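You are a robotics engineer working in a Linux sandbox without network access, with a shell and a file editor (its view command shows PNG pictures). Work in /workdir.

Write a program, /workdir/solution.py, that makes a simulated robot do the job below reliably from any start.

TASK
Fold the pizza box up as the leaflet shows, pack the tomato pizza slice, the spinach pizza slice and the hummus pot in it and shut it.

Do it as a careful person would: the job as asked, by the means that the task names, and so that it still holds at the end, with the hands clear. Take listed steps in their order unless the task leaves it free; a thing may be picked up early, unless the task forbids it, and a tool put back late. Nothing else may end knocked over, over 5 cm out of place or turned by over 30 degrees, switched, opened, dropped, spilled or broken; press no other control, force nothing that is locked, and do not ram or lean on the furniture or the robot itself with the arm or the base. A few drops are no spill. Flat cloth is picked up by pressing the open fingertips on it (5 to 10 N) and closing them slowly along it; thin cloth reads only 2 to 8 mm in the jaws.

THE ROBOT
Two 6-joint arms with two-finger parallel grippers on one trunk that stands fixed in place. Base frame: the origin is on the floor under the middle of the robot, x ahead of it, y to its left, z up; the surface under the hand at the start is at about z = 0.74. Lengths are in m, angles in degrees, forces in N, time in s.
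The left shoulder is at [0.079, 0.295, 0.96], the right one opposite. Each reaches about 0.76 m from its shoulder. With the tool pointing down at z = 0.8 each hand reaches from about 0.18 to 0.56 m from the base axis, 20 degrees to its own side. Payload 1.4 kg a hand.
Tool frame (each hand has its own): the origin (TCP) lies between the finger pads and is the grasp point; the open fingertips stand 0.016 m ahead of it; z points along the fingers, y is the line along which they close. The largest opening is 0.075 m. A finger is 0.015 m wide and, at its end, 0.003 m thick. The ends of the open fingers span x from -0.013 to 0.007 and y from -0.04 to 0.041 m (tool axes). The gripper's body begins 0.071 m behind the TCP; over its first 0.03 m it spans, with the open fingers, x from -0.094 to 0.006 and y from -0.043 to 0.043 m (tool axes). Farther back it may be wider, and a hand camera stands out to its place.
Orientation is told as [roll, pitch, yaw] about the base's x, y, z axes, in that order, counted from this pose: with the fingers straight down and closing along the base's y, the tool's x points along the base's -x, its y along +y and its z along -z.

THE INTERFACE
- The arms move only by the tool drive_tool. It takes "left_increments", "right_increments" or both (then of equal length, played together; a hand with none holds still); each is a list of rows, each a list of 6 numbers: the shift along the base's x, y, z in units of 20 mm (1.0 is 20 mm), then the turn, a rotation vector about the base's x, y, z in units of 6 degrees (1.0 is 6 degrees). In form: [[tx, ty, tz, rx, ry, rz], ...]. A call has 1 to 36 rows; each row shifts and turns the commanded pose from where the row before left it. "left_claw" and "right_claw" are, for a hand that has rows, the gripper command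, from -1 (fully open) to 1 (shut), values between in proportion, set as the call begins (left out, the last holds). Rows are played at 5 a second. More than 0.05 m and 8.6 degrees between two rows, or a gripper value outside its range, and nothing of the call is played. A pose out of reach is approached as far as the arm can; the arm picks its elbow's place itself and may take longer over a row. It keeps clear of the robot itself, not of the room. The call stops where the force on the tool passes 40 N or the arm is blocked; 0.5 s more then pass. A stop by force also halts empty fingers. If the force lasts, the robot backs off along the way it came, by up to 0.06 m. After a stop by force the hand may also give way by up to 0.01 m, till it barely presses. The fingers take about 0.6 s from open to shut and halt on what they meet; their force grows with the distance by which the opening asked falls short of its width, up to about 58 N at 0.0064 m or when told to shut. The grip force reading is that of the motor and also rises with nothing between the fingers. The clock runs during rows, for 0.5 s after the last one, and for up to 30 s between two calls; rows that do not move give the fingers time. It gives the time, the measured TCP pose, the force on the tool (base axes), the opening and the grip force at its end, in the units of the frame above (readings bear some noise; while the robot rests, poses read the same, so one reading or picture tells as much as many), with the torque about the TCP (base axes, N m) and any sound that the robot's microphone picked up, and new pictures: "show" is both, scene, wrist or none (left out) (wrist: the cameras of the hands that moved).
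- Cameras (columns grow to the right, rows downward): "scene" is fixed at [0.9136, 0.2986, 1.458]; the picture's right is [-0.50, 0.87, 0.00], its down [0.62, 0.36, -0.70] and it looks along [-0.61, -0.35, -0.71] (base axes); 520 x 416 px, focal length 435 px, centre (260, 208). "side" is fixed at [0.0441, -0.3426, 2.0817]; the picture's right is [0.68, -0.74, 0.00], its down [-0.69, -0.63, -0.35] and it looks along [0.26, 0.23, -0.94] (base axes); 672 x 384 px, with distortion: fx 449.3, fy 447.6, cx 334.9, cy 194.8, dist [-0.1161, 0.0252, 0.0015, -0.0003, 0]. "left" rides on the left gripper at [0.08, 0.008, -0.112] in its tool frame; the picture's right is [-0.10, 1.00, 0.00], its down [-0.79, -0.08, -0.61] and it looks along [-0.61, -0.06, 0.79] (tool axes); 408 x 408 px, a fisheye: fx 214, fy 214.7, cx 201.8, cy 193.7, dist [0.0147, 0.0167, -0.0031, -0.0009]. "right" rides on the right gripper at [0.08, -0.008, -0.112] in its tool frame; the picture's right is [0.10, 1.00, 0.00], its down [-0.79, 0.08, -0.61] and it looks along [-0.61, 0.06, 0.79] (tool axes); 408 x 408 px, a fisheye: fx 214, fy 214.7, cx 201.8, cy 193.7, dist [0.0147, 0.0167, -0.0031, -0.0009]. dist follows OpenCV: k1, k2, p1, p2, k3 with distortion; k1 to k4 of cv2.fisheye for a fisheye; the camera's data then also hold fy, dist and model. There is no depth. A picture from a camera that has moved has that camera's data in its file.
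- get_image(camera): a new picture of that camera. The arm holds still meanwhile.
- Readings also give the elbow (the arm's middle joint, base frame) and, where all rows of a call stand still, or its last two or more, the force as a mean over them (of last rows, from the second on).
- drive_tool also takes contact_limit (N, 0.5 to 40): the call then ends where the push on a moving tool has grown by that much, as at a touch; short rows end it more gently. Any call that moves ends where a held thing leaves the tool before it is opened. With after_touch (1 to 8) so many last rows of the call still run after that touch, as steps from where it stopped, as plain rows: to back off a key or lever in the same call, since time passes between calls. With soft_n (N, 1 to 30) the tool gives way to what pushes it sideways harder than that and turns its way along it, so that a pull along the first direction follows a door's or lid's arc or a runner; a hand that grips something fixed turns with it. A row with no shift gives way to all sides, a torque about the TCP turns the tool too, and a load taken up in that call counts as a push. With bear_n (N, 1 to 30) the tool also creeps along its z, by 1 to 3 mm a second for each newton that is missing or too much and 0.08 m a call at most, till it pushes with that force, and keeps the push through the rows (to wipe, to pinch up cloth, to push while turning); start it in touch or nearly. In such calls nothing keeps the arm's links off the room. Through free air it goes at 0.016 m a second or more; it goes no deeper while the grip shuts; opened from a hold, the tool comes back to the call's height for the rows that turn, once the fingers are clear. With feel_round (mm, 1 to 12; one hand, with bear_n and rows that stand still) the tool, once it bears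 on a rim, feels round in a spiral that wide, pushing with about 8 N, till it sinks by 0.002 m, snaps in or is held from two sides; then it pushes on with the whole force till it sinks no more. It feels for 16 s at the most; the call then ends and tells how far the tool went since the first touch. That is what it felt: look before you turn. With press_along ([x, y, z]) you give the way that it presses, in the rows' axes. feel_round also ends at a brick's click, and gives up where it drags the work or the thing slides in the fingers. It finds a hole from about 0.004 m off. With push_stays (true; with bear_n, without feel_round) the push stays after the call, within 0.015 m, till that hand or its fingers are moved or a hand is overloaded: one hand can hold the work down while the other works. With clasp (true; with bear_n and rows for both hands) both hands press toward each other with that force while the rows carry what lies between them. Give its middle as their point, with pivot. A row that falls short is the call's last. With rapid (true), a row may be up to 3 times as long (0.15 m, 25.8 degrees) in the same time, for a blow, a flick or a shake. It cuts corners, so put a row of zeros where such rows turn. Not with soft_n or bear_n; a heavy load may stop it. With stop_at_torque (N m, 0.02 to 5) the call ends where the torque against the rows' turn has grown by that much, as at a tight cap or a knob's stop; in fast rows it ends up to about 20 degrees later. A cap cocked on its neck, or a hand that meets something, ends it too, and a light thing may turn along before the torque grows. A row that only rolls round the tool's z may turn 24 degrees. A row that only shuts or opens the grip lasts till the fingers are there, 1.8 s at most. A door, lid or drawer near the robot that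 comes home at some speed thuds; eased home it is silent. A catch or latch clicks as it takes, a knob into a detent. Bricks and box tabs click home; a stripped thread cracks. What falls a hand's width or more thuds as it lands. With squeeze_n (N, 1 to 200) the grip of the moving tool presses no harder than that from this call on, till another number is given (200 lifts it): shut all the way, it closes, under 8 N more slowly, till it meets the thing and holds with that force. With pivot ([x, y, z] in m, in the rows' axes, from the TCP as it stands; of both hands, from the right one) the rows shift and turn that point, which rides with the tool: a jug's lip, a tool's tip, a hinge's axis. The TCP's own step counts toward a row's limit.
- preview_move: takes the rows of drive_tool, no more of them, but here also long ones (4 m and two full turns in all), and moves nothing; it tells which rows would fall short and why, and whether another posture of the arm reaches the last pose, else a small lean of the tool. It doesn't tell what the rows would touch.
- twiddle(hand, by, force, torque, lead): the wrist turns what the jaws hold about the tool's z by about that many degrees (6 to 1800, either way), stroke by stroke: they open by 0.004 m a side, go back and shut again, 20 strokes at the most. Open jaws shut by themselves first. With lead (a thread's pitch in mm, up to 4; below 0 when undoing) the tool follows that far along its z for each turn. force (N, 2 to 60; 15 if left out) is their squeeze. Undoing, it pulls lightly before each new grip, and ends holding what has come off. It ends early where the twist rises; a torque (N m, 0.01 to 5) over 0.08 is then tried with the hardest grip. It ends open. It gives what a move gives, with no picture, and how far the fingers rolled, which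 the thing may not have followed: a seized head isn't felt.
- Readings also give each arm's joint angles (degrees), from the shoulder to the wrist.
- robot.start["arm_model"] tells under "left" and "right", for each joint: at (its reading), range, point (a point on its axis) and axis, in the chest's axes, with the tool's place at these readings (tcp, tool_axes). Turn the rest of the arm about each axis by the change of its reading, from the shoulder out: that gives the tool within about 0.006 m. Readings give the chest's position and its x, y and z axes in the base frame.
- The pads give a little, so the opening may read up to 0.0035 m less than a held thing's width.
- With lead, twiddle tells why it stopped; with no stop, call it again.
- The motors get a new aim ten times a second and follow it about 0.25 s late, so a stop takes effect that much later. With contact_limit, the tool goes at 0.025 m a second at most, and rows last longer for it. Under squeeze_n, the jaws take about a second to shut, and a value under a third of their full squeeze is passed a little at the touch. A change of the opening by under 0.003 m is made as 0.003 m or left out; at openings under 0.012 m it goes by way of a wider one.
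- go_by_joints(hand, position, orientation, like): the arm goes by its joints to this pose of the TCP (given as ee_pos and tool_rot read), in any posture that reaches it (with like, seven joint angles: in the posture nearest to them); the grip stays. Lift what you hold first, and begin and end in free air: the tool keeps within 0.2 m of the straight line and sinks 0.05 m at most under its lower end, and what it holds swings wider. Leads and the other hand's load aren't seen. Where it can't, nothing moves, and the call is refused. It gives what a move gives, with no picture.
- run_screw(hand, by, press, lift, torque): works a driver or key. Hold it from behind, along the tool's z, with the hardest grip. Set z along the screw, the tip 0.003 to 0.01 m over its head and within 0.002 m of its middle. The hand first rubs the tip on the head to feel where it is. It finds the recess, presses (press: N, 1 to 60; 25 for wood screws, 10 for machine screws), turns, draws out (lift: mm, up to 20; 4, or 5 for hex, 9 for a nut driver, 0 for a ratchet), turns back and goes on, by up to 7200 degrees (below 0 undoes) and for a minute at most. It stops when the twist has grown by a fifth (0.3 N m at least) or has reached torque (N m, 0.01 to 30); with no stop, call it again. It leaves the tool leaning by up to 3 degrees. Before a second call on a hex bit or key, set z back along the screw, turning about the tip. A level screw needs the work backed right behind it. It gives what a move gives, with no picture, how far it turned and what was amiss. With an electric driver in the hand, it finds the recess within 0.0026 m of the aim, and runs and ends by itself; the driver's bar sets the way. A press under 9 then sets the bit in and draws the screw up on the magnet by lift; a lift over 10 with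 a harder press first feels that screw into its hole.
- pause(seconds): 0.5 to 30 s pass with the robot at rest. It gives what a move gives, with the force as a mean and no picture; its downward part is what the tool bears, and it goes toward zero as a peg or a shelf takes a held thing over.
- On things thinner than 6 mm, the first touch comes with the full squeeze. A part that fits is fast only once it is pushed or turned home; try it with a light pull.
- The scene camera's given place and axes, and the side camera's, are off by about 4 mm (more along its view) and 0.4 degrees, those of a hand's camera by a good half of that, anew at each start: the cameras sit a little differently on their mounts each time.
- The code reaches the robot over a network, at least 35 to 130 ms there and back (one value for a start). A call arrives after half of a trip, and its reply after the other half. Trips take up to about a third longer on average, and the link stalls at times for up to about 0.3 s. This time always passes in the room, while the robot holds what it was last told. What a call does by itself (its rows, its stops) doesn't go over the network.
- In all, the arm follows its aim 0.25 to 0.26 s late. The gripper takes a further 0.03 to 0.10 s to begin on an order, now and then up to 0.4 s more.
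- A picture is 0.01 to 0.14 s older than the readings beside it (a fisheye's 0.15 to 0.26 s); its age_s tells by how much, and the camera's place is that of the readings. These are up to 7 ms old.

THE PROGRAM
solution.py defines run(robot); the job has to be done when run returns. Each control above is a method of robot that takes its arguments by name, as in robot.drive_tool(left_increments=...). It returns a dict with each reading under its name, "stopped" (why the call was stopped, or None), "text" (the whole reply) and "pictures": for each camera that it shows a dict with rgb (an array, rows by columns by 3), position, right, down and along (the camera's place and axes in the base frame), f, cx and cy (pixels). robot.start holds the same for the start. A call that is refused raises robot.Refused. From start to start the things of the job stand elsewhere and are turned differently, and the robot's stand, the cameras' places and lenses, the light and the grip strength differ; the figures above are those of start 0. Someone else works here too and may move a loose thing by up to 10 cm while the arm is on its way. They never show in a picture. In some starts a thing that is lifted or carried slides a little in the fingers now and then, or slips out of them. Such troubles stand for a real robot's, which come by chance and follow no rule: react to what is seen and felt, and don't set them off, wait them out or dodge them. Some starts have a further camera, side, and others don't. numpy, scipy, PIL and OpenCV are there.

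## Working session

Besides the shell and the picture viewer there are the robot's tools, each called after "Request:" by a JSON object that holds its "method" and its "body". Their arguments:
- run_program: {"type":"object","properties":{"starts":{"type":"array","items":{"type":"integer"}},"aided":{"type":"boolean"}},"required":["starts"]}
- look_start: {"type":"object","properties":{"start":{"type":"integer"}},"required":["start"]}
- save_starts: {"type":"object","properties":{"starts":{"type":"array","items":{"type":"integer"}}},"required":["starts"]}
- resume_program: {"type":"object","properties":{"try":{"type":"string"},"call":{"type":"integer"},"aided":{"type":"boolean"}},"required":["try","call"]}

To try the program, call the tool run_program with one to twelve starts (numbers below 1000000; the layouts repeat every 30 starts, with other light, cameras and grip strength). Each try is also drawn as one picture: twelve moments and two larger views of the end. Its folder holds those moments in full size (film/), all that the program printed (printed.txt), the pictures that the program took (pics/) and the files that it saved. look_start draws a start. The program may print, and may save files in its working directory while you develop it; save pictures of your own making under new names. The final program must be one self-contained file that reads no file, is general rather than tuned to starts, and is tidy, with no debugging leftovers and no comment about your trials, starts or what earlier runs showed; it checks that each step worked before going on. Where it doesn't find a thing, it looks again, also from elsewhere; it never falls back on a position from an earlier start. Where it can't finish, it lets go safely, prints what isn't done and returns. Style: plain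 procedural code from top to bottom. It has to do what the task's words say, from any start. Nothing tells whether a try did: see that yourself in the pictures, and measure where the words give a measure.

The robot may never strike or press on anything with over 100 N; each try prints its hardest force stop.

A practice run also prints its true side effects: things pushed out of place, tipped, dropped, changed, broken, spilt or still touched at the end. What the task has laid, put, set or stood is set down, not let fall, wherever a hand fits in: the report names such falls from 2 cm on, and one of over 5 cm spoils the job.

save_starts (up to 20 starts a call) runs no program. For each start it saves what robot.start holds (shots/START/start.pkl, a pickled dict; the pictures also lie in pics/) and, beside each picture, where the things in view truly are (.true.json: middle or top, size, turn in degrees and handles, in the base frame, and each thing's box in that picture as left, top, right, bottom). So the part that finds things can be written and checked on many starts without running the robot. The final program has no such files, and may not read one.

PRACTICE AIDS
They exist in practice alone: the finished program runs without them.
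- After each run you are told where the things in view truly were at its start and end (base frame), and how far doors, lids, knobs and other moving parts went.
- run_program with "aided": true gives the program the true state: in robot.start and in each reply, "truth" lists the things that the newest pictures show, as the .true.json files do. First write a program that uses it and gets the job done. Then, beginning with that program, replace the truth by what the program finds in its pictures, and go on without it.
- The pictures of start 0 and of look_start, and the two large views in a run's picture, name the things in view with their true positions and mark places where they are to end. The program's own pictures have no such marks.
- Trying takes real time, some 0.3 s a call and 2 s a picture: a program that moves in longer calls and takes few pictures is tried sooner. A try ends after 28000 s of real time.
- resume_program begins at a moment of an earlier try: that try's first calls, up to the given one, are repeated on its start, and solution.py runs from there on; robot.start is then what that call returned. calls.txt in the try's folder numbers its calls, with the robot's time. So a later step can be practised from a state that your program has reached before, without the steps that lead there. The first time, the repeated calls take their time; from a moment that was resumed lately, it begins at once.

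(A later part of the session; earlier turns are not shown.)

```bash
cd /workdir && cat src/b_track.py src/d_see.py
```

```text
from a_geom import *


# ---------------------------------------------------------------- fitting the box to pictures

def edge_samples(step=0.005):
    """Points along the blank's cut edges and creases: panel, panel beyond (-1: none), place, direction, outward."""
    rows, names = [], list(PANELS)
    for number, name in enumerate(names):
        outline = PANELS[name][3]
        for a, b in zip(outline, np.roll(outline, -1, 0)):
            length, along = np.linalg.norm(b - a), unit(b - a)
            out = np.array([along[1], -along[0]])
            count = int(length / step) if length > 0.008 else 0
            for point in a + (b - a) * (np.arange(count)[:, None] + 0.5) / max(count, 1):
                beyond = [k for k, other in enumerate(names) if inside(PANELS[other][3], point + out * 0.0005)]
                if not beyond or PANELS[names[beyond[0]]][0] == name:
                    rows.append([number, beyond[0] if beyond else -1, *point, MID, *along, 0, *out, 0])
    rows = np.array(rows)
    return rows[:, 0].astype(int), rows[:, 1].astype(int), rows[:, 2:5], rows[:, 5:8], rows[:, 8:11]


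def panel_bounds():
    """Each panel's outline as six half planes."""
    bounds = np.tile([0.0, 0.0, -1.0], (len(PANELS), 6, 1))
    for number, (_, _, _, outline) in enumerate(PANELS.values()):
        corners = outline if len(outline) <= 6 else outline[[0, 1, 2, -3, -2, -1]]
        for k, (a, b) in enumerate(zip(corners, np.roll(corners, -1, 0))):
            out = unit([b[1] - a[1], a[0] - b[0]])
            bounds[number, k] = [*out, -out @ a]
    return bounds


def chain(name):
    return [] if name == "floor" else chain(PANELS[name][0]) + [name]


EDGE_PANEL, EDGE_BEYOND, EDGE_POINT, EDGE_ALONG, EDGE_OUT = edge_samples()
EDGES = np.arange(len(EDGE_PANEL))
BOUNDS = panel_bounds()
MOVED_BY = np.array([[hinge in chain(name) for hinge in HINGES] for name in PANELS])


def edges_moved_by(names):
    return MOVED_BY[EDGE_PANEL][:, [HINGES.index(name) for name in names]].any(1)


def placed_panels(box, angles):
    return box @ np.array(list(panel_poses(angles).values()))


def panel_hits(panels, eye, points):
    """For each panel and each ray from the eye through a point: how far along it meets the panel (1 is at the point)."""
    start = np.einsum("pji,pj->pi", panels[:, :3, :3], eye - panels[:, :3, 3])
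    ray = (points - eye) @ panels[:, :3, :3]
    t = (np.where(start[:, 2] > MID, CARD, 0.0) - start[:, 2])[:, None] / (ray[..., 2] + 1e-12)
    spot = start[:, None, :2] + t[..., None] * ray[..., :2]
    within = (spot @ BOUNDS[:, :, :2].transpose(0, 2, 1) + BOUNDS[:, None, :, 2]).max(2) < 0
    return np.where(within & (t > 0), t, np.inf)


def dot(a, b):
    return (a * b).sum(-1, keepdims=True)


def edges_from(eye, panels, index):
    """The edge points in sight of an eye: numbers, places, directions, the way off the panel, which border on the table."""
    own, beyond = EDGE_PANEL[index], EDGE_BEYOND[index]
    crease = (beyond >= 0)[:, None]
    R, R2 = panels[own, :3, :3], panels[beyond, :3, :3]
    point, along, out, onward = (np.einsum("nij,nj->ni", M, v[index]) for M, v in
                                 ((R, EDGE_POINT), (R, EDGE_ALONG), (R, EDGE_OUT), (R2, EDGE_OUT)))
    point += panels[own, :3, 3]
    sight = eye - point
    face, face2 = R[:, :, 2] * np.sign(dot(sight, R[:, :, 2])), R2[:, :, 2] * np.sign(dot(sight, R2[:, :, 2]))
    aside = np.cross(along, sight)
    aside *= np.sign(dot(aside, out)) / (np.sqrt(dot(aside, aside)) + 1e-12)
    both_faces = crease & (dot(aside, onward) > 0)
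    near, far = (np.isinf(panel_hits(panels, eye, point + aside * d)).all(0) for d in (0.0025, 0.006))
    bare = near & far & ~both_faces[:, 0]
    cut = np.where(dot(sight, out) < 0, face, -face * bare[:, None])
    point += MID * np.where(both_faces, (face + face2) / np.maximum(1 + dot(face, face2), 1), np.where(crease, aside, cut))
    hits = panel_hits(panels, eye, point)
    hits[own, np.arange(len(own))] = hits[np.where(beyond < 0, own, beyond), np.arange(len(own))] = np.inf
    seen = (hits.min(0) > 1 - 0.002 / np.sqrt(dot(sight, sight))[:, 0]) & ((near == far) | both_faces[:, 0])
    return [a[seen] for a in (index, point, along, aside, bare)]


def visible_edges(view, panels, index):
    """The edge points within a picture: numbers, places, pixels, normals, weights, and which border on the table."""
    picture = view["picture"]
    index, point, along, aside, bare = edges_from(view["pose"][:3, 3], panels, index)
    local = apply(inverse(view["pose"]), np.stack([point, point + along * 0.001, point + aside * 0.001]))
    pixel, ahead, beside = project(picture, local)
    tangent = ahead - pixel
    length = np.sqrt(dot(tangent, tangent)) + 1e-9
    normal = tangent[:, ::-1] * [1, -1] / length
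    normal *= np.where(dot(normal, beside - pixel) < 0, -1, 1)
    seen = (pixel > 4).all(1) & (pixel < np.array(picture["rgb"].shape[1::-1]) - 5).all(1) & (local[0, :, 2] > 0.01)
    return [a[seen] for a in (index, point, pixel, normal, np.minimum(1.0, length[:, 0] * 1.5), bare)]


def make_view(picture, camera, centre, covariance):
    """A picture with its camera's pose, how unsure that is, and maps of brightness, brownness and what isn't the robot."""
    rgb = picture["rgb"].astype(np.float32)
    soft = cv2.GaussianBlur(rgb, (0, 0), 1.2) + 3
    low, high = np.percentile(soft[..., 2], [80, 97])
    white = np.median(soft[(soft[..., 2] >= low) & (soft[..., 2] <= high)], 0)
    shade = np.log(soft / white)
    brown = shade[..., 0] - shade[..., 2]
    dark = (shade[..., 0] < -2.2) | (shade[..., 0] < -0.85) & (brown < 0.05 - 0.3 * shade[..., 0])
    dark = cv2.morphologyEx(dark.astype(np.uint8), cv2.MORPH_OPEN, np.ones((3, 3), np.uint8))
    return {"picture": picture, "pose": camera, "centre": centre, "covariance": covariance, "shade": shade, "brown": brown,
            "light": np.log(cv2.GaussianBlur(0.4 * rgb[..., 1] + 0.6 * rgb[..., 2], (0, 0), 0.6) + 20),
            "free": 1 - cv2.dilate(dark, np.ones((3, 3), np.uint8)).astype(np.float32)}


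def edge_strength(view, pixel, normal, bare, reach):
    """How much of an edge there is at each half pixel across the edge points, and where that can be told."""
    steps = np.arange(-reach - 2, reach + 2.01, 0.5)
    line = pixel[:, None] + steps[None, :, None] * normal[:, None]
    along = 1.5 * normal[:, None, ::-1] * [1, -1]
    light = sum(sample(view["light"], line + k * along) for k in (-1, 0, 1)) / 3
    free = sample(view["free"], line) > 0.9
    free = free[:, :-8] & free[:, 8:] & free[:, 4:-4]
    step = light[:, 6:-2] - light[:, 2:-6]
    furrow = np.minimum(light[:, :-8], light[:, 8:]) - light[:, 4:-4]
    return np.where(bare[:, None], step / 0.16, np.maximum(np.abs(step), 2 * furrow) / 0.09) * free, free, steps[4:-4]


def edge_support(views, box, angles, index=EDGES, reach=1.0):
    """For each of these edge points, summed over the views: the weight with which it is found, and is to be seen."""
    found, due = np.zeros((2, len(EDGES)))
    panels = placed_panels(box, angles)
    for view in views:
        seen, _, pixel, normal, weight, bare = visible_edges(view, panels, index)
        if len(seen):
            strength, free, _ = edge_strength(view, pixel, normal, bare, reach)
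            weight = weight * free.all(1) * np.where(bare, 1.0, 0.6)
            found[seen] += weight * np.clip(strength.max(1) * 1.5 - 0.5, 0, 1)
            due[seen] += weight
    return found, due


def match_edges(view, panels, index, reach):
    """Look for the card's edge across each visible edge point."""
    index, point, pixel, normal, weight, bare = visible_edges(view, panels, index)
    keep = bare | (reach < 7)
    index, point, pixel, normal, weight, bare = (a[keep] for a in (index, point, pixel, normal, weight, bare))
    if len(index) == 0:
        return index, point, pixel, normal, weight
    strength, _, steps = edge_strength(view, pixel, normal, bare, reach)
    peak = (strength[:, 1:-1] >= np.maximum(strength[:, :-2], strength[:, 2:])) & (strength[:, :-2] * strength[:, 2:] > 0)
    j = 1 + np.argmax(peak * np.minimum(strength, 2.5)[:, 1:-1] * np.exp(-0.6 * (steps[1:-1] / reach) ** 2), 1)
    i = np.arange(len(j))
    a, b, c = strength[i, j - 1], strength[i, j], strength[i, j + 1]
    shift = steps[j] + 0.5 * np.clip(0.5 * (a - c) / (a - 2 * b + c - 1e-9), -1, 1)
    good = peak[i, j - 1] & (b > 0.6)
    local = np.einsum("nji,nj->ni", panels[EDGE_PANEL[index], :3, :3], point - panels[EDGE_PANEL[index], :3, 3])
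    return [a[good] for a in (index, local, pixel + shift[:, None] * normal, normal, weight * np.where(bare, 1.0, 0.4))]


def pixel_slopes(picture, back, point, normal):
    """The points' pixels, and how fast these move along the normals as the points move in space."""
    pixels = project(picture, apply(back, point + np.vstack([np.zeros(3), np.eye(3) * 1e-4])[:, None]))
    return pixels[0], dot(pixels[1:] - pixels[0], normal)[..., 0].T / 1e-4


def fit_box(views, box, angles, box_spread, angle_spread, reaches, index=EDGES):
    """Adjust the box's pose, its fold angles and the cameras' poses till the card's edges match the pictures."""
    size = 6 + len(HINGES)
    prior = np.zeros((size + 6 * len(views),) * 2)
    prior[:size, :size] = np.diag(np.r_[box_spread, [angle_spread[name] for name in HINGES]] ** -2.0)
    for k, view in enumerate(views):
        prior[size + 6 * k:size + 6 * k + 6, size + 6 * k:size + 6 * k + 6] = np.linalg.inv(view["covariance"])
    angles, moved = dict(angles), np.zeros(len(prior))
    for reach in reaches:
        matches = [match_edges(view, placed_panels(box, angles), index, reach) for view in views]
        for _ in range(3):
            panels = placed_panels(box, angles)
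            information, pull = prior.copy(), prior @ moved
            for k, (view, (seen, local, found, normal, weight)) in enumerate(zip(views, matches)):
                point = np.einsum("nij,nj->ni", panels[EDGE_PANEL[seen], :3, :3], local) + panels[EDGE_PANEL[seen], :3, 3]
                pixel, slope = pixel_slopes(view["picture"], inverse(view["pose"]), point, normal)
                J = np.zeros((len(seen), len(prior)))
                J[:, :3], J[:, 3:6] = slope, np.radians(np.cross(point - box[:3, 3], slope))
                moment = np.cross(point, slope)
                for j, name in enumerate(HINGES):
                    axis, crease = panels[j + 1, :3, :3] @ PANELS[name][2], apply(panels[j + 1], PANELS[name][1])
                    J[:, 6 + j] = np.radians(moment @ axis + slope @ np.cross(crease, axis)) * MOVED_BY[EDGE_PANEL[seen], j]
                J[:, size + 6 * k:size + 6 * k + 6] = -np.c_[slope, np.radians(np.cross(point - view["centre"], slope))]
                error = dot(pixel - found, normal)[:, 0]
                weight = 0.3 * weight / (max(0.6, reach / 5) ** 2 + error ** 2)
                information += J.T @ (J * weight[:, None])
                pull += J.T @ (weight * error)
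            step = -np.linalg.solve(information, pull)
            moved += step
            box = pose(step[:3]) @ about(box[:3, 3], step[3:6]) @ box
            for j, name in enumerate(HINGES):
                angles[name] += step[6 + j]
            for view, d in zip(views, step[size:].reshape(-1, 6)):
                view["pose"] = pose(d[:3]) @ about(view["centre"], d[3:]) @ view["pose"]
    return box, angles, np.sqrt(np.diag(np.linalg.inv(information)))


def scan_angles(views, box, tries, index, reach):
    """How well the pictures bear out each of these sets of angles."""
    supports = [edge_support(views, box, angles, index, reach) for angles in tries]
    return np.array([found.sum() - 0.45 * due.sum() for found, due in supports])


def seen_at(view, image, points):
    return sample(image, project(view["picture"], apply(inverse(view["pose"]), points)))


def best_places(score, T, reach, step, spins, count=1):
    """Try a pose shifted over a square grid and turned about its z; score(places, axes) rates the tries."""
    shifts = np.arange(-np.round(reach / step), np.round(reach / step) + 1) * step
    places = apply(T, np.stack(np.meshgrid(shifts, shifts, [0.0]), -1).reshape(-1, 3))
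    axes = [T[:3, :3] @ turn([0, 0, spin]) for spin in spins]
    scores, found = np.array([score(places[:, None], R) for R in axes]), []
    for _ in range(count):
        j, k = np.unravel_index(scores.argmax(), scores.shape)
        found.append((scores[j, k], pose(places[k], axes[j])))
        scores[max(0, j - 2):j + 3, np.linalg.norm(places - places[k], axis=1) < 2.5 * step] = -np.inf
    return found


def search_box(views, box, angles, reach, spin):
    """The place on the table, within a reach and a turn of this one, where the box's outline best parts card from table."""
    probes = []
    for view in views:
        _, point, _, aside, bare = edges_from(view["pose"][:3, 3], placed_panels(box, angles), EDGES[::3])
        out = aside[bare] @ box[:3, :3] * [1, 1, 0]
        card = np.clip((view["brown"] - 0.14) / 0.16, 0, 1)
        probes.append((view, apply(inverse(box), point[bare]), out / (np.sqrt(dot(out, out)) + 1e-9),
                       card * view["free"], (1 - card) * view["free"]))

    def scorer(gap):
        return lambda places, R: sum((seen_at(view, card, places + (point - gap * out) @ R.T)
                                      * seen_at(view, table, places + (point + gap * out) @ R.T)).sum(1)
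                                     for view, point, out, card, table in probes)

    rough = best_places(scorer(0.015), box, reach, 0.02, np.arange(-spin, spin + 1, 7.5), 5)
    return max((best_places(scorer(0.007), T, 0.018, 0.006, np.arange(-8, 9, 2))[0] for _, T in rough), key=lambda p: p[0])[1]


FINGER_OUTLINE = [
    [(8.3, -39.1, 11.3), (7.7, -44.0, -14.0), (8.1, -52.3, -34.8), (7.9, -59.2, -51.3), (8.1, -59.2, -69.3)],
    [(-35.2, -37.4, -32.9), (-16.0, -36.4, -4.7), (6.2, -35.8, 12.0)],
    [(1.3, 36.6, 17.0), (-24.2, 37.1, -9.3), (-45.9, 37.4, -42.2)],
    [(8.0, 60.6, -58.7), (7.6, 60.0, -52.4), (8.6, 50.9, -34.3), (8.4, 43.0, -14.5), (7.8, 39.2, 10.3)],
    [(3.2, -5.5, -61.5), (2.5, -25.8, -61.0)], [(2.3, 18.3, -71.8), (2.2, -1.1, -71.8)]]


def fit_mount(picture, mount, mirror):
    """Where a hand's camera truly sits on the tool, from the outline of the open fingers (mm, of the right hand)."""
    pieces = np.array([pair for line in FINGER_OUTLINE for pair in zip(line, line[1:])]) * [1, mirror, 1] / 1000
    span = pieces[:, 1] - pieces[:, 0]
    point = (pieces[:, :1] + span[:, None] * np.linspace(0.1, 0.9, 7)[:, None]).reshape(-1, 3)
    along = np.repeat(span, 7, 0) * 0.02 * mirror
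    red = cv2.GaussianBlur(picture["rgb"][..., 0].astype(np.float32), (0, 0), 0.7)
    prior, moved = np.diag(np.repeat([0.002, 0.25], 3) ** -2.0), np.zeros(6)
    for reach in (12, 7, 4, 2.5, 2):
        pixel, ahead = project(picture, apply(inverse(mount), np.stack([point, point + along])))
        normal = (ahead - pixel)[:, ::-1] * [-1, 1] / np.linalg.norm(ahead - pixel, axis=1)[:, None]
< truncated lines 267-271 >
...s(np.cross(point - mount[:3, 3], slope))], np.zeros(6)
        for _ in range(4):
            weight = 0.5 * (rise.max(1) > 25) / ((reach / 6) ** 2 + (error - J @ step) ** 2)
            step = np.linalg.solve(J.T @ (J * weight[:, None]) + prior, J.T @ (weight * error) - prior @ moved)
        moved += step
        mount = pose(step[:3]) @ about(mount[:3, 3], step[3:]) @ mount
    return mount, np.mean((rise.max(1) > 25) & (np.abs(error - J @ step) < 0.6))


# ---------------------------------------------------------------- finding the food
# A piece's frame has its origin in the middle of its top; a slice has its crust at +y.

TOMATO, SPINACH, POT = "tomato pizza slice", "spinach pizza slice", "hummus pot"
FOOD_SIZE = {TOMATO: mm(48, 104, 16), SPINACH: mm(48, 104, 16), POT: mm(52, 52, 21)}
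RING = np.array([[cosd(a), sind(a), 0] for a in range(0, 360, 15)])


def ramp(value, low, high):
    return np.clip((value - low) / (high - low), 0, 1)


def slice_scorer(view, name, gap):
    """Rates places by how well a rectangle of topping, of this slice's colour, ends at its border."""
    red, yellow = view["shade"][..., 0] - view["shade"][..., 1], view["shade"][..., 1] - view["shade"][..., 2]
    sauce = ramp(red, 0.42, 0.58) * ramp(red - yellow, -0.15, 0.05) if name == TOMATO else ramp(-red, -0.04, 0.08) * ramp(yellow, 0.2, 0.35)
    topping = np.maximum(sauce, ramp(-red, -0.24, -0.14) * ramp(yellow, 0.3, 0.42))
    rim = [(s * 21.5, y, 0, s, 0, 0) for s in (-1, 1) for y in np.linspace(-44, 32, 10)]
    rim = np.array(rim + [(x, y, 0, 0, s, 0) for s, y in ((-1, -50), (1, 39)) for x in np.linspace(-15, 15, 5)])
    within, beyond = (rim[:, :3] / 1000 + s * gap * rim[:, 3:] for s in (-1, 1))
    middle = np.array([(x, y, 0) for x in (-12, 0, 12) for y in np.linspace(-42, 32, 9)]) / 1000
    crust = np.array([(x, 45.5, 0) for x in (-14, 0, 14)]) / 1000
    bread, cheese = ramp(view["brown"], 0.45, 0.65), ramp(-red, -0.42, -0.28) * ramp(yellow, 0.3, 0.42)

    def score(places, R):
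        def at(image, points):
            return seen_at(view, image, places + points @ R.T)
        border = (at(topping, within) * (1 - at(topping, beyond))).mean(1)
        colours = ramp(at(sauce, middle).mean(1), 0.03, 0.25) * ramp(at(cheese, middle).mean(1), -0.05, 0.08)
        return (0.85 * border + 0.15 * at(bread, crust).mean(1)) * colours
    return score


def pot_scorer(view, name, gap):
    """Rates places by how well a cream disc, brighter than what is round it and with a word on it, shows there."""
    bright = view["shade"][..., :2].mean(2)
    yellow = view["shade"][..., 1] - view["shade"][..., 2]
    cream = ramp(bright, -0.4, -0.2) * ramp(-view["brown"], -0.5, -0.36) * (0.3 + 0.7 * ramp(yellow, 0.02, 0.1))
    within, beyond, word = RING * (0.026 - gap), RING * (0.026 + gap), np.vstack([RING[::3] * 0.004, RING[::2] * 0.009])

    def score(places, R):
        def at(image, points):
            return seen_at(view, image, places + points @ R.T)
        lid = at(bright, within)
        rim = ramp(lid - at(bright, beyond) + np.maximum(0, at(yellow, within) - at(yellow, beyond)), 0.0, 0.2)
        middle = at(bright, word).mean(1)
        darker = ramp(np.median(lid, 1) - middle, -0.02, 0.05) * ramp(middle, -0.9, -0.6)
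        return (rim * at(cream, within)).mean(1) * (0.3 + 0.7 * darker)
    return score


def search_food(views, name, T, reach, spin):
    """The best place for a piece of food within a reach and a turn of this one, and how well it shows there (0 to 1 a view)."""
    def scorer(gap):
        scores = [(pot_scorer if name == POT else slice_scorer)(view, name, gap) for view in views]
        return lambda places, R: sum(score(places, R) for score in scores)

    def spins(most, step):
        return [0] if name == POT else np.arange(-most, most + 0.1, step)

    fine = scorer(0.004)
    rough = best_places(scorer(0.007), T, reach, 0.008, spins(spin, 15), 4)
    score, T = max((best_places(fine, T, 0.008, 0.002, spins(9, 3))[0] for _, T in rough), key=lambda p: p[0])
    return best_places(scorer(0.002), T, 0.003, 0.00075, spins(3, 1))[0][1], score
from c_arm import *


# ---------------------------------------------------------------- looking

JOINT_DOUBT = np.array([0.3, 0.5, 0.5, 0.8, 0.8, 0.8])     # degrees by which a joint's offset may change between looks
CELLS = np.stack(np.meshgrid(np.arange(0.15, 0.8, 0.01), np.arange(0.06, 0.5, 0.01), TABLE + np.arange(0.005, 0.1, 0.015), indexing="ij"), -1)


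def view_of(camera, picture, doubt=1.0):
    if camera in HANDS:
        T, J = forward(camera, true_joints(camera))
        J = J * np.repeat([np.pi / 180, 1], 3)[:, None] * JOINT_DOUBT * doubt
        view = make_view(picture, T @ world[camera]["mount"], T[:3, 3], J @ J.T + np.diag(np.repeat([0.001, 0.1], 3)) ** 2)
        return dict(view, camera=camera, joints=true_joints(camera))
    T = world["cameras"].get(camera, camera_pose(picture))
    spread = [0.001, 0.06] if camera in world["cameras"] else [0.004, 0.35]
    return dict(make_view(picture, T, T[:3, 3], np.diag(np.repeat(spread, 3)) ** 2), camera=camera)


def take_view(camera, doubt=1.0):
    return view_of(camera, world["robot"].get_image(camera=camera)["pictures"][camera], doubt)


def adopt(view):
    """Keep what a fit has shown about a camera's place: for a hand, as offsets of its joints."""
    if view["camera"] in HANDS:
        arm = world[view["camera"]]
        arm["offset"] = arm["offset"] + solve(view["camera"], view["pose"] @ inverse(arm["mount"]), view["joints"])[0] - view["joints"]
    else:
        world["cameras"].setdefault(view["camera"], view["pose"])


def level(T):
    return pose([*T[:2, 3], TABLE], turn([0, 0, heading(T)]))


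def heading(T):
    return np.degrees(np.arctan2(T[1, 0], T[0, 0]))


def expect(name, angle, doubt):
    """Note the angle that a crease should have now, for the next look to check."""
    world["angles"][name], world["doubts"][name], world["play"][name] = float(angle), doubt, 2.0


def best_angles(views, box, angles, name):
    """Try all angles of a crease that is in doubt; the front wall's go together with the bend above it."""
    index = EDGES[edges_moved_by([name])]
    if name == "front":
        tries = [{"front": wall, "top": bend / 2, "inner": bend / 2} for wall in np.arange(0, 100, 3.0) for bend in np.arange(0, 190, 6.0)]
        scores = 2 * scan_angles(views, box, [{**angles, **one} for one in tries], index[::2], 3.0)
    else:
        tries = [{name: angle} for angle in np.arange(-60 if "ear" in name else 0, 150, 2.0)]
        scores = scan_angles(views, box, [{**angles, **one} for one in tries], index, 1.5)
        scores = np.convolve(np.pad(scores, 1, "edge"), [0.25, 0.5, 0.25], "valid")
    surprise = np.array([sum((one[key] - world["angles"][key]) ** 2 for key in one) for one in tries]) / world["doubts"][name] ** 2
    return tries[np.argmax(scores - np.minimum(4, surprise / 2))]


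def fit_state(views, box, shift):
    """The box's pose and angles that fit the views best, and the share of its edges that are found with them."""
    angles, doubts = dict(world["angles"]), world["doubts"]
    box_spread = [shift, shift, 0.0002, 0.1, 0.1, shift * 300]
    sure = EDGES[~edges_moved_by(doubts)]
    box, angles, _ = fit_box(views, box, angles, box_spread, world["play"], (14, 9, 6, 4), sure)
    scanned = [name for name in HINGES if name in doubts and name not in ("top", "inner")]
    for name in scanned * min(len(scanned), 2):
        angles.update(best_angles(views, box, angles, name))
    box, angles, _ = fit_box(views, box, angles, box_spread, {**world["play"], **dict.fromkeys(doubts, 6.0)}, (4, 3, 2))
    found, due = edge_support(views, box, angles)
    return box, angles, found.sum() / (due.sum() + 10)


def look(*cameras, shift=0.002):
    """Take pictures and bring up to date where the box and the hands are; search if the box is not where it was."""
    views = [take_view(camera) for camera in cameras]
    given = [view["pose"] for view in views]
    box, angles, share = fit_state(views, world["box"], shift)
    if share < 0.56:
        others = [dict(view, pose=T) for view, T in zip(views, given)]
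        others += [take_view(camera) for camera in world["cameras"] if camera not in cameras]
        again = fit_state(others, search_box(others, world["box"], world["angles"], 0.14, 30), 0.01)
        if again[2] > share:
            views, (box, angles, share) = others, again
    world["share"] = share
    if share < 0.45:
        raise Halted("the box was not seen")
    moved = np.linalg.norm(box[:2, 3] - world["box"][:2, 3])
    world.update(box=level(box), angles=angles, doubts={})
    for view in views:
        adopt(view)
    if moved > 0.03 + shift:
        raise Halted("the box has been moved")
    return views


def calibrate_mount(hand, reply):
    """Measure a hand camera's place from a picture of its open fingers, and keep the clearest result."""
    arm, picture = world[hand], reply["pictures"][hand]
    given = inverse(read_pose(reply, hand)) @ camera_pose(picture)
    mount, share = fit_mount(picture, given, 1 if hand == "right" else -1)
    if share > arm.get("mount share", -1):
        arm["mount"], arm["mount share"] = mount if share > 0.5 else given, share


def over_table(x, y, z, tilt=0, yaw=0):
    return pose([x, y, z], turn([0, 0, yaw]) @ facing(tilt=tilt))


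def find_blank():
    """Find the flat blank with all cameras, and with it where each camera truly is. Gives the views."""
    for x, y in ((0.29, 0.0), (0.25, 0.12), (0.33, -0.06)):
        move("right", over_table(x, -0.24 - y / 2, 0.97, 10), jaws=WIDEST, step=0.035)
        move("left", over_table(x, 0.13 + y, 0.97, 10), jaws=WIDEST, step=0.035)
        world["cameras"] = {}
        fixed = [take_view(camera) for camera in world["robot"].start["pictures"] if camera not in HANDS]
        box = search_box(fixed, pose([0.44, -0.12, TABLE]), world["angles"], 0.28, 180)
        views = list(fixed)
        for hand in HANDS:
            reply = dict(world["reply"], **world["robot"].get_image(camera=hand))
            calibrate_mount(hand, reply)
            view = view_of(hand, reply["pictures"][hand], 3.0)
            view["pose"] = box @ inverse(search_box([view], box, world["angles"], 0.06, 8)) @ view["pose"]
            fit_box([view], box, world["angles"], [1e-4] * 3 + [0.01] * 3, world["play"], (14, 9, 6, 4))
            views.append(view)
        box, _, share = fit_state(views, box, 0.02)
        if share > 0.6:
            world["box"] = level(box)
            for view in views:
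                adopt(view)
            return views
    raise NotDone("the box's blank was not found")


def table_end(views, axis, places, across):
    """Where along x or y, among these places, the pale table begins."""
    points = np.full((len(places), len(across), 3), TABLE)
    points[..., axis], points[..., 1 - axis] = places[:, None], across
    step, score = np.eye(3)[axis] * 0.008, 0
    for view in views:
        pale = 1 - ramp(view["brown"], 0.15, 0.3)
        score = score + (seen_at(view, pale * view["free"], points + step) * seen_at(view, 1 - pale, points - step)).mean(1)
    score = np.convolve(score, [1, 2, 3, 2, 1], "same") / 9
    return places[score.argmax()] if score.max() > 0.25 else places[0]


def box_points(box):
    """Points along the edges of the box as it is folded now, if it stood at this place."""
    panels = placed_panels(box, world["angles"])[EDGE_PANEL[::2]]
    return np.einsum("nij,nj->ni", panels[:, :3, :3], EDGE_POINT[::2]) + panels[:, :3, 3]


def food_corners(name, T, margin=0.0):
    size = FOOD_SIZE[name]
    rim = RING * (size[0] / 2 + margin) if name == POT else np.sign(RING[3::6]) * (size / 2 + margin)
    return apply(T, np.vstack([rim, rim - [0, 0, size[2]]]))


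def carve(view):
    """Strike out of the map of other things all cells through which a view shows the table, the blank or the food."""
    shapes = [apply(T, np.c_[outline, np.zeros(len(outline))])
              for T, (_, _, _, outline) in zip(placed_panels(world["box"], world["angles"]), PANELS.values())]
    known = np.zeros(view["brown"].shape, np.uint8)
    for shape in shapes + [food_corners(name, T, 0.008) for name, T in world["food"].items()]:
        rim = np.linspace(shape, np.roll(shape, 1, 0), 6).reshape(-1, 3)
        pixels = project(view["picture"], apply(inverse(view["pose"]), rim))
        cv2.fillConvexPoly(known, cv2.convexHull(pixels.round().astype(np.int32)), 1)
    clear = view["free"] * np.maximum(cv2.dilate(known, np.ones((5, 5), np.uint8)), view["brown"] < 0.27)
    world["taken"] &= seen_at(view, clear.astype(np.float32), CELLS) < 0.5


def obstacles(without=None):
    """A search tree of points on the other things that stand on the table, and on the food."""
    taken = np.logical_or.accumulate(world["taken"][..., ::-1], 2)[..., ::-1] & world["taken"][..., :1]
    points = [CELLS[cv2.morphologyEx(taken.astype(np.uint8), cv2.MORPH_OPEN, np.ones((2, 2), np.uint8), anchor=(0, 0)) > 0], [[0, 0, 0]]]
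    for name, T in world["food"].items():
        if name != without:
            corners = food_corners(name, T)
            rim = np.linspace(corners, np.roll(corners.reshape(2, -1, 3), 1, 1).reshape(-1, 3), 2 if name == POT else 20).reshape(-1, 3)
            points += [rim, (rim + T[:3, 3]) / 2]
    return cKDTree(np.vstack(points))


def find_food(name, views, near=None):
    """Search the table, or the neighbourhood of a place, for a piece of food. Gives whether it showed clearly."""
    height = TABLE + FOOD_SIZE[name][2]
    T, score = search_food(views, name, pose([0.5, 0.12, height]) if near is None else level(near) @ pose([0, 0, height - TABLE]),
                           0.34 if near is None else 0.13, 180)
    if score > 0.55:
        world["food"][name] = T
    return score > 0.55


def survey():
    """Find the blank, the food, the table's ends and what else stands on it."""
    world.update(angles=dict.fromkeys(HINGES, 0.0), play=dict.fromkeys(HINGES, 0.2), doubts={}, food={}, box=np.eye(4))
    for hand in HANDS:
        calibrate_mount(hand, world["robot"].start)
    views = find_blank()
    for x, y, tilt, yaw in ((0.36, 0.33, 20, -10), (0.47, 0.12, 28, -10)):
        move("left", over_table(x, y, 0.98, tilt, yaw), step=0.035)
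        views += look("left")[:1]
    for name in FOOD_SIZE:
        find_food(name, [view for view in views if view["camera"] != "right"])
    world["near edge"] = table_end(views, 0, np.arange(0.08, 0.45, 0.002), np.arange(-0.45, 0.3, 0.01))
    world["wall"] = table_end(views, 1, np.arange(-0.8, -0.3, 0.002), world["near edge"] + np.arange(0.02, 0.35, 0.01))
    world["far limit"] = box_points(world["box"])[:, 0].max() + 0.03
    world["taken"] = CELLS[..., 0] > world["near edge"] + 0.015
    for view in views:
        if view["camera"] in HANDS:
            carve(view)
    return views
```

```bash
cd /workdir && cat src/e_place.py src/h_main.py src/dev.py; cat tmp/fold.txt; cat tmp/o.sh; cat tmp/show.py; ls runs 2>/dev/null | tail -5; ls
```

```text
from d_see import *


# ---------------------------------------------------------------- holding the box and sliding it to where it can be worked on

TRUNK = 0.187                                          # m: the least x for any part of a hand; more when it bears down
FOLLOWS = 0.8                                          # the share of a drag under the fingertips that the blank goes along


def press_down(hand, u, v, axes, press, jaws=0):
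    """Set the fingertips on a flat part of the box and bear down on it."""
    approach(hand, spot((u, v, 95), axes), jaws=jaws, squeeze_n=200)
    look(hand)
    move(hand, spot((u, v, 15), axes))
    settle(hand, spot((u, v, 15), axes), 2)
    move(hand, spot((u, v, 4.5), axes), step=0.004, push=(0, 0, 0))
    follow(hand, [spot((u, v, 4.5), axes)] * 4, (0, 0, -press / 2))
    brace(hand, (0, 0, -press))
    if np.linalg.norm(where(hand) - (u, v, 4)) > 20:
        raise Halted("the hand did not come down on the box")


def brace(hand, force):
    lean_on(hand, wrench(true_pose(hand), TIP, force))


def let_up(hand, height=100):
    T = true_pose(hand)
    follow(hand, [T] * 4 + [raised(T, 3), raised(T, 8)])
    move(hand, lifted(T, height))


def park(hand, **options):
    goal = over_table(0.3, 0.25 if hand == "left" else -0.28, 0.98, 15)
    if np.linalg.norm(true_pose(hand)[:3, 3] - goal[:3, 3]) > 0.02:
        approach(hand, goal, 225 if world["angles"]["back"] > 20 else 130, **options)


def hand_points(jaws):
    """Points on the outside of a hand, in the tool's frame."""
    side = np.array([(7, jaws / 2 + 3, 16), (7, jaws / 2 + 24, -55), (7, 43, -100), (-94, 43, -100), (-94, 43, -65), (-8, jaws / 2 + 3, 16)])
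    points = np.vstack([*np.linspace(side, np.roll(side, 1, 0), 6, endpoint=False), (92, 20, -100), (92, 20, -125), (-44, 40, -170), (-44, 45, -220)])
    return np.vstack([points, points * [1, -1, 1]]) / 1000


def clearance(things, points):
    """How many mm these points keep from the other things and from the wall."""
    return 1000 * min(things.query(points, distance_upper_bound=0.05)[0].min(), 0.05, points[:, 1].min() - world["wall"])


# For each stage: the best place for the box (x, y, heading), a point of it that the table has to bear,
# and the hands' hardest poses there (hand, fingertips, yaw, lean, tilt, jaws).
STATIONS = {
    "start": ((0.38, -0.135, 8), (-92, 0), [
        ("right", (-114, 0, 0), 90, 0, 0, 50), ("right", (-110, 0, 20), 90, 0, -42, 50), ("right", (-112, -35, 5), 90, 28, 0, 75),
        ("left", (0, 60, 3), 0, -35, 12, 0), ("left", (0, 60, 95), 0, -35, 12, 0)]),
    "sides": ((0.38, -0.135, 8), (-60, 50), [
        ("right", (121, 0, 0), 90, 0, 0, 62), ("right", (121, 0, 95), 90, 0, 0, 62),
        ("right", (0, 166, 0), 0, 0, 0, 62), ("right", (0, 166, 95), 0, 0, 0, 62),
        ("right", (118, -35, 5), 90, 28, 0, 75), ("right", (-91, 0, 30), 90, 0, 0, 40), ("left", (-45, 50, 3), 0, -35, 0, 0)]),
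    "ears": ((0.38, -0.135, 8), (-50, 0), [
        ("right", (88, 122, 31), -75, 0, 0, 50), ("right", (88, 122, 100), -75, 0, 0, 50), ("right", (100, -122, 100), 90, 0, 0, 50),
        ("right", (-92, -111, 31), -90, 0, 0, 50), ("right", (-100, 111, 100), 100, 0, 0, 50), ("right", (77, 36, 31), 72, 0, 0, 0),
        ("left", (55, 172, 3), 0, -42, 0, 0)]),
    "front": ((0.38, -0.135, 8), (-45, 80), [
        ("left", (-10, 197, 2), 0, -30, 0, 0), ("left", (-10, 131, 4), 0, 12, 15, 0), ("left", (-10, 104, 35), 0, -40, 15, 75),
        ("left", (-10, 68, 25), 0, 0, 15, 36), ("left", (-10, 78, 100), 0, 0, 15, 36), ("left", (-10, 110, 105), 0, 5, 15, 36),
        ("left", (0, 78, 90), -90, -8, 0, 60), ("right", (-10, -35, 3), 0, 17, 0, 0)]),
    "lid": ((0.38, -0.05, 6), (-87, -220), [
        ("right", (112, -220, 0), 90, 0, 0, 54), ("right", (112, -220, 95), 90, 0, 0, 54), ("right", (-105, -220, 18), 90, 0, -42, 42),
        ("right", (-107, -220, 0), 90, 0, 0, 42),
        ("right", (0, -309, 0), 0, 0, 0, 75), ("right", (-100, -187, 5), 90, 12, 0, 75), ("right", (-54, -304, 80), 0, 15, 30, 66),
        ("right", (-20, -57, 215), 0, -22, 30, 0), ("right", (-20, -210, 160), 0, -52, 30, 0),
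        ("left", (0, -58, 3), 0, -20, 8, 0), ("left", (0, -58, 95), 0, -20, 8, 0), ("left", (0, -10, 3), 0, -27, 8, 0)]),
    "shut": ((0.38, -0.05, 6), (-70, 0), [
        ("right", (0, -272, 205), 0, 15, 0, 0), ("right", (0, -246, 87), 0, 26, 0, 0), ("right", (0, -138, 90), 0, 45, 0, 75),
        ("right", (0, -38, 48), 0, 10, 0, 75), ("left", (0, 110, 38), 0, -33, 8, 0), ("left", (0, 70, 70), 0, -20, 8, 0)]),
}


def station_cost(stage, box, things, enough):
    """How ill a place for the box suits a stage: too near to things, the wall or the table's edge, or out of reach."""
    _, borne, poses = STATIONS[stage]
    edges, now = box_points(box), box_points(world["box"])
    short = [10 - clearance(things, edges), 1000 * (edges[:, 0].max() - world["far limit"]),
             12 - 1000 * (apply(box, mm(*borne, 0))[0] - world["near edge"]),
             min(6, clearance(things, now)) - clearance(things, np.vstack([box_points(T) for T in between(world["box"], box, 0.02, 6)]))]
    cost = (np.maximum(0, short) ** 2).sum() / 2
    for hand, point, yaw, lean, tilt, jaws in poses:
        if cost < enough:
            T = spot(point, facing(yaw, lean, tilt), frame=box)
            points = apply(T, hand_points(jaws))
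            cost += max(0, 10 - clearance(things, points), 1000 * (TRUNK - points[points[:, 2] < 0.88, 0].min(initial=1)) + 30 * (point[2] < 4)) ** 2 / 2
            cost += min(100, max(0, 4 - joint_room(hand, T)) ** 2)
    return cost


def choose_station(stage):
    """The place for the box that suits a stage best; where it stands, unless another is clearly better."""
    best, things, scale = STATIONS[stage][0], obstacles(), (0.025, 0.035, 7)
    spins = np.arange(-6, 5) * 4.0 if wall_stands() else heading(world["box"]) - best[2]
    steps = np.stack(np.meshgrid(np.arange(-6, 10) * 0.01, np.arange(-12, 10) * 0.0125, spins), -1).reshape(-1, 3)
    chosen = world["box"]
    steps = np.vstack([steps, np.r_[chosen[:2, 3], heading(chosen)] - best])
    costs = ((steps / scale)[:, :2 + wall_stands()] ** 2).sum(1)
    least = 0.8 * costs[-1] + station_cost(stage, chosen, things, np.inf) - 3
    for k in np.argsort(costs):
        if costs[k] < least:
            x, y, angle = best + steps[k]
            box = pose([x, y, TABLE], turn([0, 0, angle]))
            cost = costs[k] + station_cost(stage, box, things, least - costs[k])
            if cost < least:
                chosen, least = box, cost
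    return chosen


def wall_stands():
    return world["angles"]["near side"] > 70


def carry_box(goal):
    """Pinch the near side wall and take the box to another place."""
    def at(z):
        return spot((-91.5 - 36 * cosd(world["angles"]["near side"]), 0, z), facing(90))

    approach("right", at(90), jaws=40, squeeze_n=200)
    look("right")
    move("right", at(31), step=0.01)
    settle("right", at(30), 2)
    follow("right", [at(30)] * 5, jaws=0, squeeze_n=40)
    grip = inverse(world["box"]) @ true_pose("right")
    try:
        follow("right", [T @ grip for T in between(world["box"], goal, 0.008, 2.5)])
        settle("right", goal @ grip, 2)
    finally:
        world["box"] = level(true_pose("right") @ inverse(grip))
    stay("right", 3, jaws=40, squeeze_n=200)
    move("right", lifted(true_pose("right"), 110))
    look("right", shift=0.008)


def slide_blank(goal):
    """Slide the flat blank along under the fingertips; it follows them only in part, and does not turn."""
    press_down("right", -20, -25, facing(0, 0, 12), 8)
    T, way = true_pose("right"), (goal - world["box"])[:3, 3]
    follow("right", between(T, pose(way / FOLLOWS) @ T, 0.003), 3.3 * unit(way) @ world["box"][:3, :3] - [0, 0, 8], fade=1)
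    world["box"] = level(pose((true_pose("right") - T)[:3, 3] * FOLLOWS) @ world["box"])
    let_up("right", 130)
    look("right", shift=0.005 + 0.3 * np.linalg.norm(way))


def place_box(stage):
    for _ in range(4):
        goal = choose_station(stage)
        if np.linalg.norm(pose_error(goal, world["box"]) * [1, 1, 1, 0.2, 0.2, 0.2]) < 0.008:
            break
        park("left")
        (carry_box if wall_stands() else slide_blank)(goal)
from f_fold import *


# ---------------------------------------------------------------- the job

def clear_hands():
    """Let go of the box, and take both hands up and away."""
    for hand in HANDS:
        stay(hand, 4, jaws=opening(hand) + 12 if opening(hand) > 1 else None, squeeze_n=200)
    for hand in sorted(HANDS, key=lambda hand: -true_pose(hand)[2, 3]):
        if where(hand)[2] < 200:
            move(hand, true_pose(hand) @ pose([0, 0, -0.04]))
        park(hand)
    for hand in HANDS:
        if world[hand]["adrift"]:
            restart_command(hand)


def look_all_round():
    """See how the box stands, from one place after another."""
    for x, y in ((0.3, 0.12), (0.36, 0.04), (0.26, 0.2)):
        move("left", over_table(x, y, 0.98, 15), jaws=WIDEST, step=0.03)
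        try:
            look("left", "right", *world["cameras"], shift=0.15)
            return
        except Halted:
            pass
    raise NotDone("the box was lost from sight")


def until_done(step, failure, tries=4):
    """A step does what is still missing of it, and tells whether it is then seen to be done."""
    for _ in range(tries):
        try:
            if step():
                return
        except Halted:
            clear_hands()
            look_all_round()
    raise NotDone(failure)
# ================================================================ development only
import pickle, builtins, time, traceback, functools, copy, sys
np.set_printoptions(suppress=True, linewidth=200, precision=1)
TRUE = {'pizza box right side': 'near side', 'pizza box left side': 'far side', 'pizza box right front ear': 'near front ear',
        'pizza box left front ear': 'far front ear', 'pizza box right back ear': 'near back ear', 'pizza box left back ear': 'far back ear',
        'pizza box front wall': 'front', 'pizza box wall top': 'top', 'pizza box inner wall': 'inner', 'pizza box back wall': 'back',
        'pizza box lid': 'lid', 'pizza box lid flap': 'flap', 'pizza box right lid wing': 'near wing', 'pizza box left lid wing': 'far wing'}
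DEV = {'angles': {}, 'things': {}, 'log': [], 'base': 0, 'shown': {}, 'out': None, 'peek': 0, 'depth': 0}


def print(*a, **k):
    builtins.print(' ' * DEV['depth'] + ' '.join(str(x) for x in a).replace('np.float64', ''), file=DEV['out'] or sys.stdout, flush=True)


def abbr(k):
    return ''.join(w[0] for w in k.split()) if ' ' in k else k


def take_truth(reply):
    for t in reply.get('truth', []):
        if t['name'] in TRUE:
            DEV['angles'][TRUE[t['name']]] = t['now']
        else:
            DEV['things'][t['name']] = t


def true_box():
    b = DEV['things'].get('pizza box')
    return None if b is None else pose([*b['centre'][:2], 0.74], turn([0, 0, b['yaw'] - 180]))


class Spy:
    def __init__(self, robot):
        self.robot, self.start, self.Refused = robot, robot.start, robot.Refused

    def __getattr__(self, name):
        def call(**k):
            reply = getattr(self.robot, name)(**k)
            take_truth(reply)
            if reply.get('stopped'):
                print('STOPPED', reply['stopped'][:90])
            for l in reply.get('text', '').split('\n'):
                if 'reach' in l or l.startswith('heard'):
                    print('NOTE', l[:170])
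            return reply
        return call


def ncall():
    return DEV['base'] + DEV['robot']._n - 1


def changes():
    out = {}
    for k, v in DEV['angles'].items():
        if abs(v - DEV['shown'].get(k, 0)) > 1.9:
            DEV['shown'][k] = v
            out[abbr(k)] = round(v)
    return str(out).replace("'", '') if out else ''


def slim(view):
    return {k: copy.copy(v) for k, v in view.items() if k not in ('light', 'free', 'shade', 'brown')}


def fat(v):
    return dict(v, **make_view(v['picture'], v['pose'], v['centre'], v['covariance']))


def box_error():
    B = true_box()
    if B is None:
        return ''
    E = inverse(B) @ world['box']
    t = DEV['things']['pizza box']
    return f"box {t['centre'][:2]} {(t['yaw']) % 360 - 180:.0f} err {(E[:2, 3] * 1000).round(0)} {heading(E):.1f}" + (f" tilt {t['tilt']}" if t['tilt'] > 1 else '')


_look = look


def look(*cameras, **k):
    before = {h: true_pose(h) for h in HANDS}
    prior = dict(box=world['box'], angles=dict(world['angles']), doubts=dict(world['doubts']), play=dict(world['play']), cameras=dict(world['cameras']))
    DEV['given'] = []
    views = _look(*cameras, **k)
    off = {abbr(n): f"{world['angles'][n]:.0f}/{v:.0f}" for n, v in DEV['angles'].items() if abs(world['angles'][n] - v) > 4}
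    corr = ' '.join(str((pose_error(true_pose(h), before[h])[:3] * 1000).round(0)) for h in cameras if h in HANDS)
    seen = changes() if DEV['angles'] else str({abbr(n): round(v) for n, v in world['angles'].items() if abs(v - prior['angles'][n]) > 2 or n in prior['doubts']}).replace("'", '')
    print(f"look#{len(DEV['log'])} {','.join(cameras)} {world['share']:.2f} corr {corr} {box_error()} {seen}", 'OFF ' + str(off).replace("'", '') if off else '')
    DEV['log'].append(dict(views=[slim(v) for v in views], given=DEV['given'], prior=prior, box=world['box'], angles=dict(world['angles']), true_box=true_box(),
                           true_angles=dict(DEV['angles']), things=copy.deepcopy(DEV['things']), call=ncall(), kw=k))
    return views


_choose = choose_station


def choose_station(stage):
    B = _choose(stage)
    if B is not world['box']:
        print(f"station {stage} {B[0, 3]:.3f} {B[1, 3]:.3f} {heading(B):.0f} cost {station_cost(stage, B, obstacles(), np.inf):.0f}, here {station_cost(stage, world['box'], obstacles(), np.inf):.0f}")
    return B


_take_view = take_view


def take_view(camera, *a, **k):
    view = _take_view(camera, *a, **k)
    DEV.setdefault('given', []).append(slim(view))
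    return view


def peek(hand, tag='', at=TIP):
    if DEV['peek']:
        world['robot'].get_image(camera='scene' if DEV['peek'] > 1 else hand)
    r = world['reply']
    print(f"{tag} {hand[0]} at {where(hand, at).round(1)} F {(world[hand]['push'][:3] @ world['box'][:3, :3]).round(1)} w {opening(hand):.1f} {changes()}")


def save(name):
    state = {k: v for k, v in world.items() if k != 'robot'}
    pickle.dump(dict(world=state, call=ncall(), angles=DEV['angles'], things=DEV['things']), open(name + '.pkl', 'wb'))
    print('saved', name, 'at call', ncall(), 't', world['reply']['t'])


def load(path):
    s = pickle.load(open('/workdir/runs/' + path + '.pkl', 'rb'))
    robot = world['robot']
    world.update(s['world'])
    for h in HANDS:
        world[h].setdefault('adrift', False)
    world.update(robot=robot, reply=robot.start)
    DEV.update(base=s['call'], angles=s['angles'], things=s['things'])


def traced(f, keep):
    @functools.wraps(f)
    def g(*a, **k):
        args = ' '.join(str(x) for x in a if isinstance(x, (str, int)))
        print('>', f.__name__, args)
        DEV['depth'] += 1
        try:
            result = f(*a, **k)
        except Exception as e:
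            print('!', type(e).__name__, e)
            raise
        finally:
            DEV['depth'] -= 1
        if keep:
            n = DEV['count'] = DEV.get('count', 0) + 1
            save(f'{n:02d}_' + (f.__name__ + '_' + args).strip('_').replace(' ', '_'))
        return result
    return g


for _n in 'survey raise_near_side raise_far_side fold_ears fold_front raise_lid_parts stand_back pack shut_lid'.split():
    if _n in globals():
        globals()[_n] = traced(globals()[_n], True)
for _n in 'clear_hands carry_box slide_blank first_lift press_down sweep twist_ear scoop prebend roll seat raise_back fetch lower_lid tuck pick put draw_in'.split():
    if _n in globals():
        globals()[_n] = traced(globals()[_n], False)


def dev_run(robot):
    DEV.update(out=open('out.txt', 'w'), robot=robot)
    t0 = time.time()
    take_truth(robot.start)
    start_arms(Spy(robot))
    try:
        script()
    except BaseException:
        print(traceback.format_exc()[-1500:])
    finally:
        print(f'end: call {ncall()} t {world["reply"]["t"]} real {time.time() - t0:.0f} s cpu {time.process_time():.0f} s')
        pickle.dump(DEV['log'], open('log.pkl', 'wb'))
survey()
for step in (raise_near_side, raise_far_side, fold_ears, fold_front, raise_lid_parts, stand_back):
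    until_done(step, step.__name__, 2)
#!/bin/bash
# o.sh RUN_START [from] [to] [width]
d=$(ls -d /workdir/runs/*$1 | tail -1); sed -n "${2:-1},${3:-400}p" $d/out.txt | sed -E -e 's/ +/ /g' -e 's/\[ /[/g' -e 's/ \]/]/g' -e 's/\. / /g' -e 's/\.\]/]/g' -e 's/ box \[[^]]*\] -?[0-9]+//' | cut -c1-${4:-170}
"""show.py RUN k1 k2 ... : pictures of logged looks with the fitted (green) and true (red) edges"""
import sys; sys.path.insert(0,'/workdir')
from lib import *
from PIL import Image
def draw(v, box, angles, true=None, scale=2):
    im=cv2.resize(v['picture']['rgb'],None,fx=scale,fy=scale,interpolation=cv2.INTER_CUBIC).copy()
    for A,col in ((true,(255,0,0)),(angles,(0,255,0))):
        if A is None: continue
        _,_,px,_,_,bare=visible_edges(v,placed_panels(box,A),EDGES)
        for p in px: cv2.circle(im,tuple(((p+.5)*scale-.5).round().astype(int).tolist()),1,col,-1)
    return im
def sheet(ims, cols=3, size=560):
    W=Image.new('RGB',(size*min(cols,len(ims)),size*((len(ims)+cols-1)//cols)))
    for k,i in enumerate(ims):
        i=Image.fromarray(i); i.thumbnail((size,size),Image.LANCZOS); W.paste(i,(size*(k%cols),size*(k//cols)))
    W.save('/workdir/tmp/m.png')
if __name__=='__main__':
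    ims=[]
    for a in sys.argv[1:]:
        if '_' in a: L=pickle.load(open(f'/workdir/runs/{a}/log.pkl','rb')); continue
        l=L[int(a)]
        for v in l['views']: ims.append(draw(v,l['box'],l['angles'],{**l['angles'],**l['true_angles']}))
    sheet(ims)
072_start10
072_start14
072_start7
073_start7
074_start14
build.py
final.py
lib.py
old
pics
runs
shots
solution.py
src
start0
tmp
```

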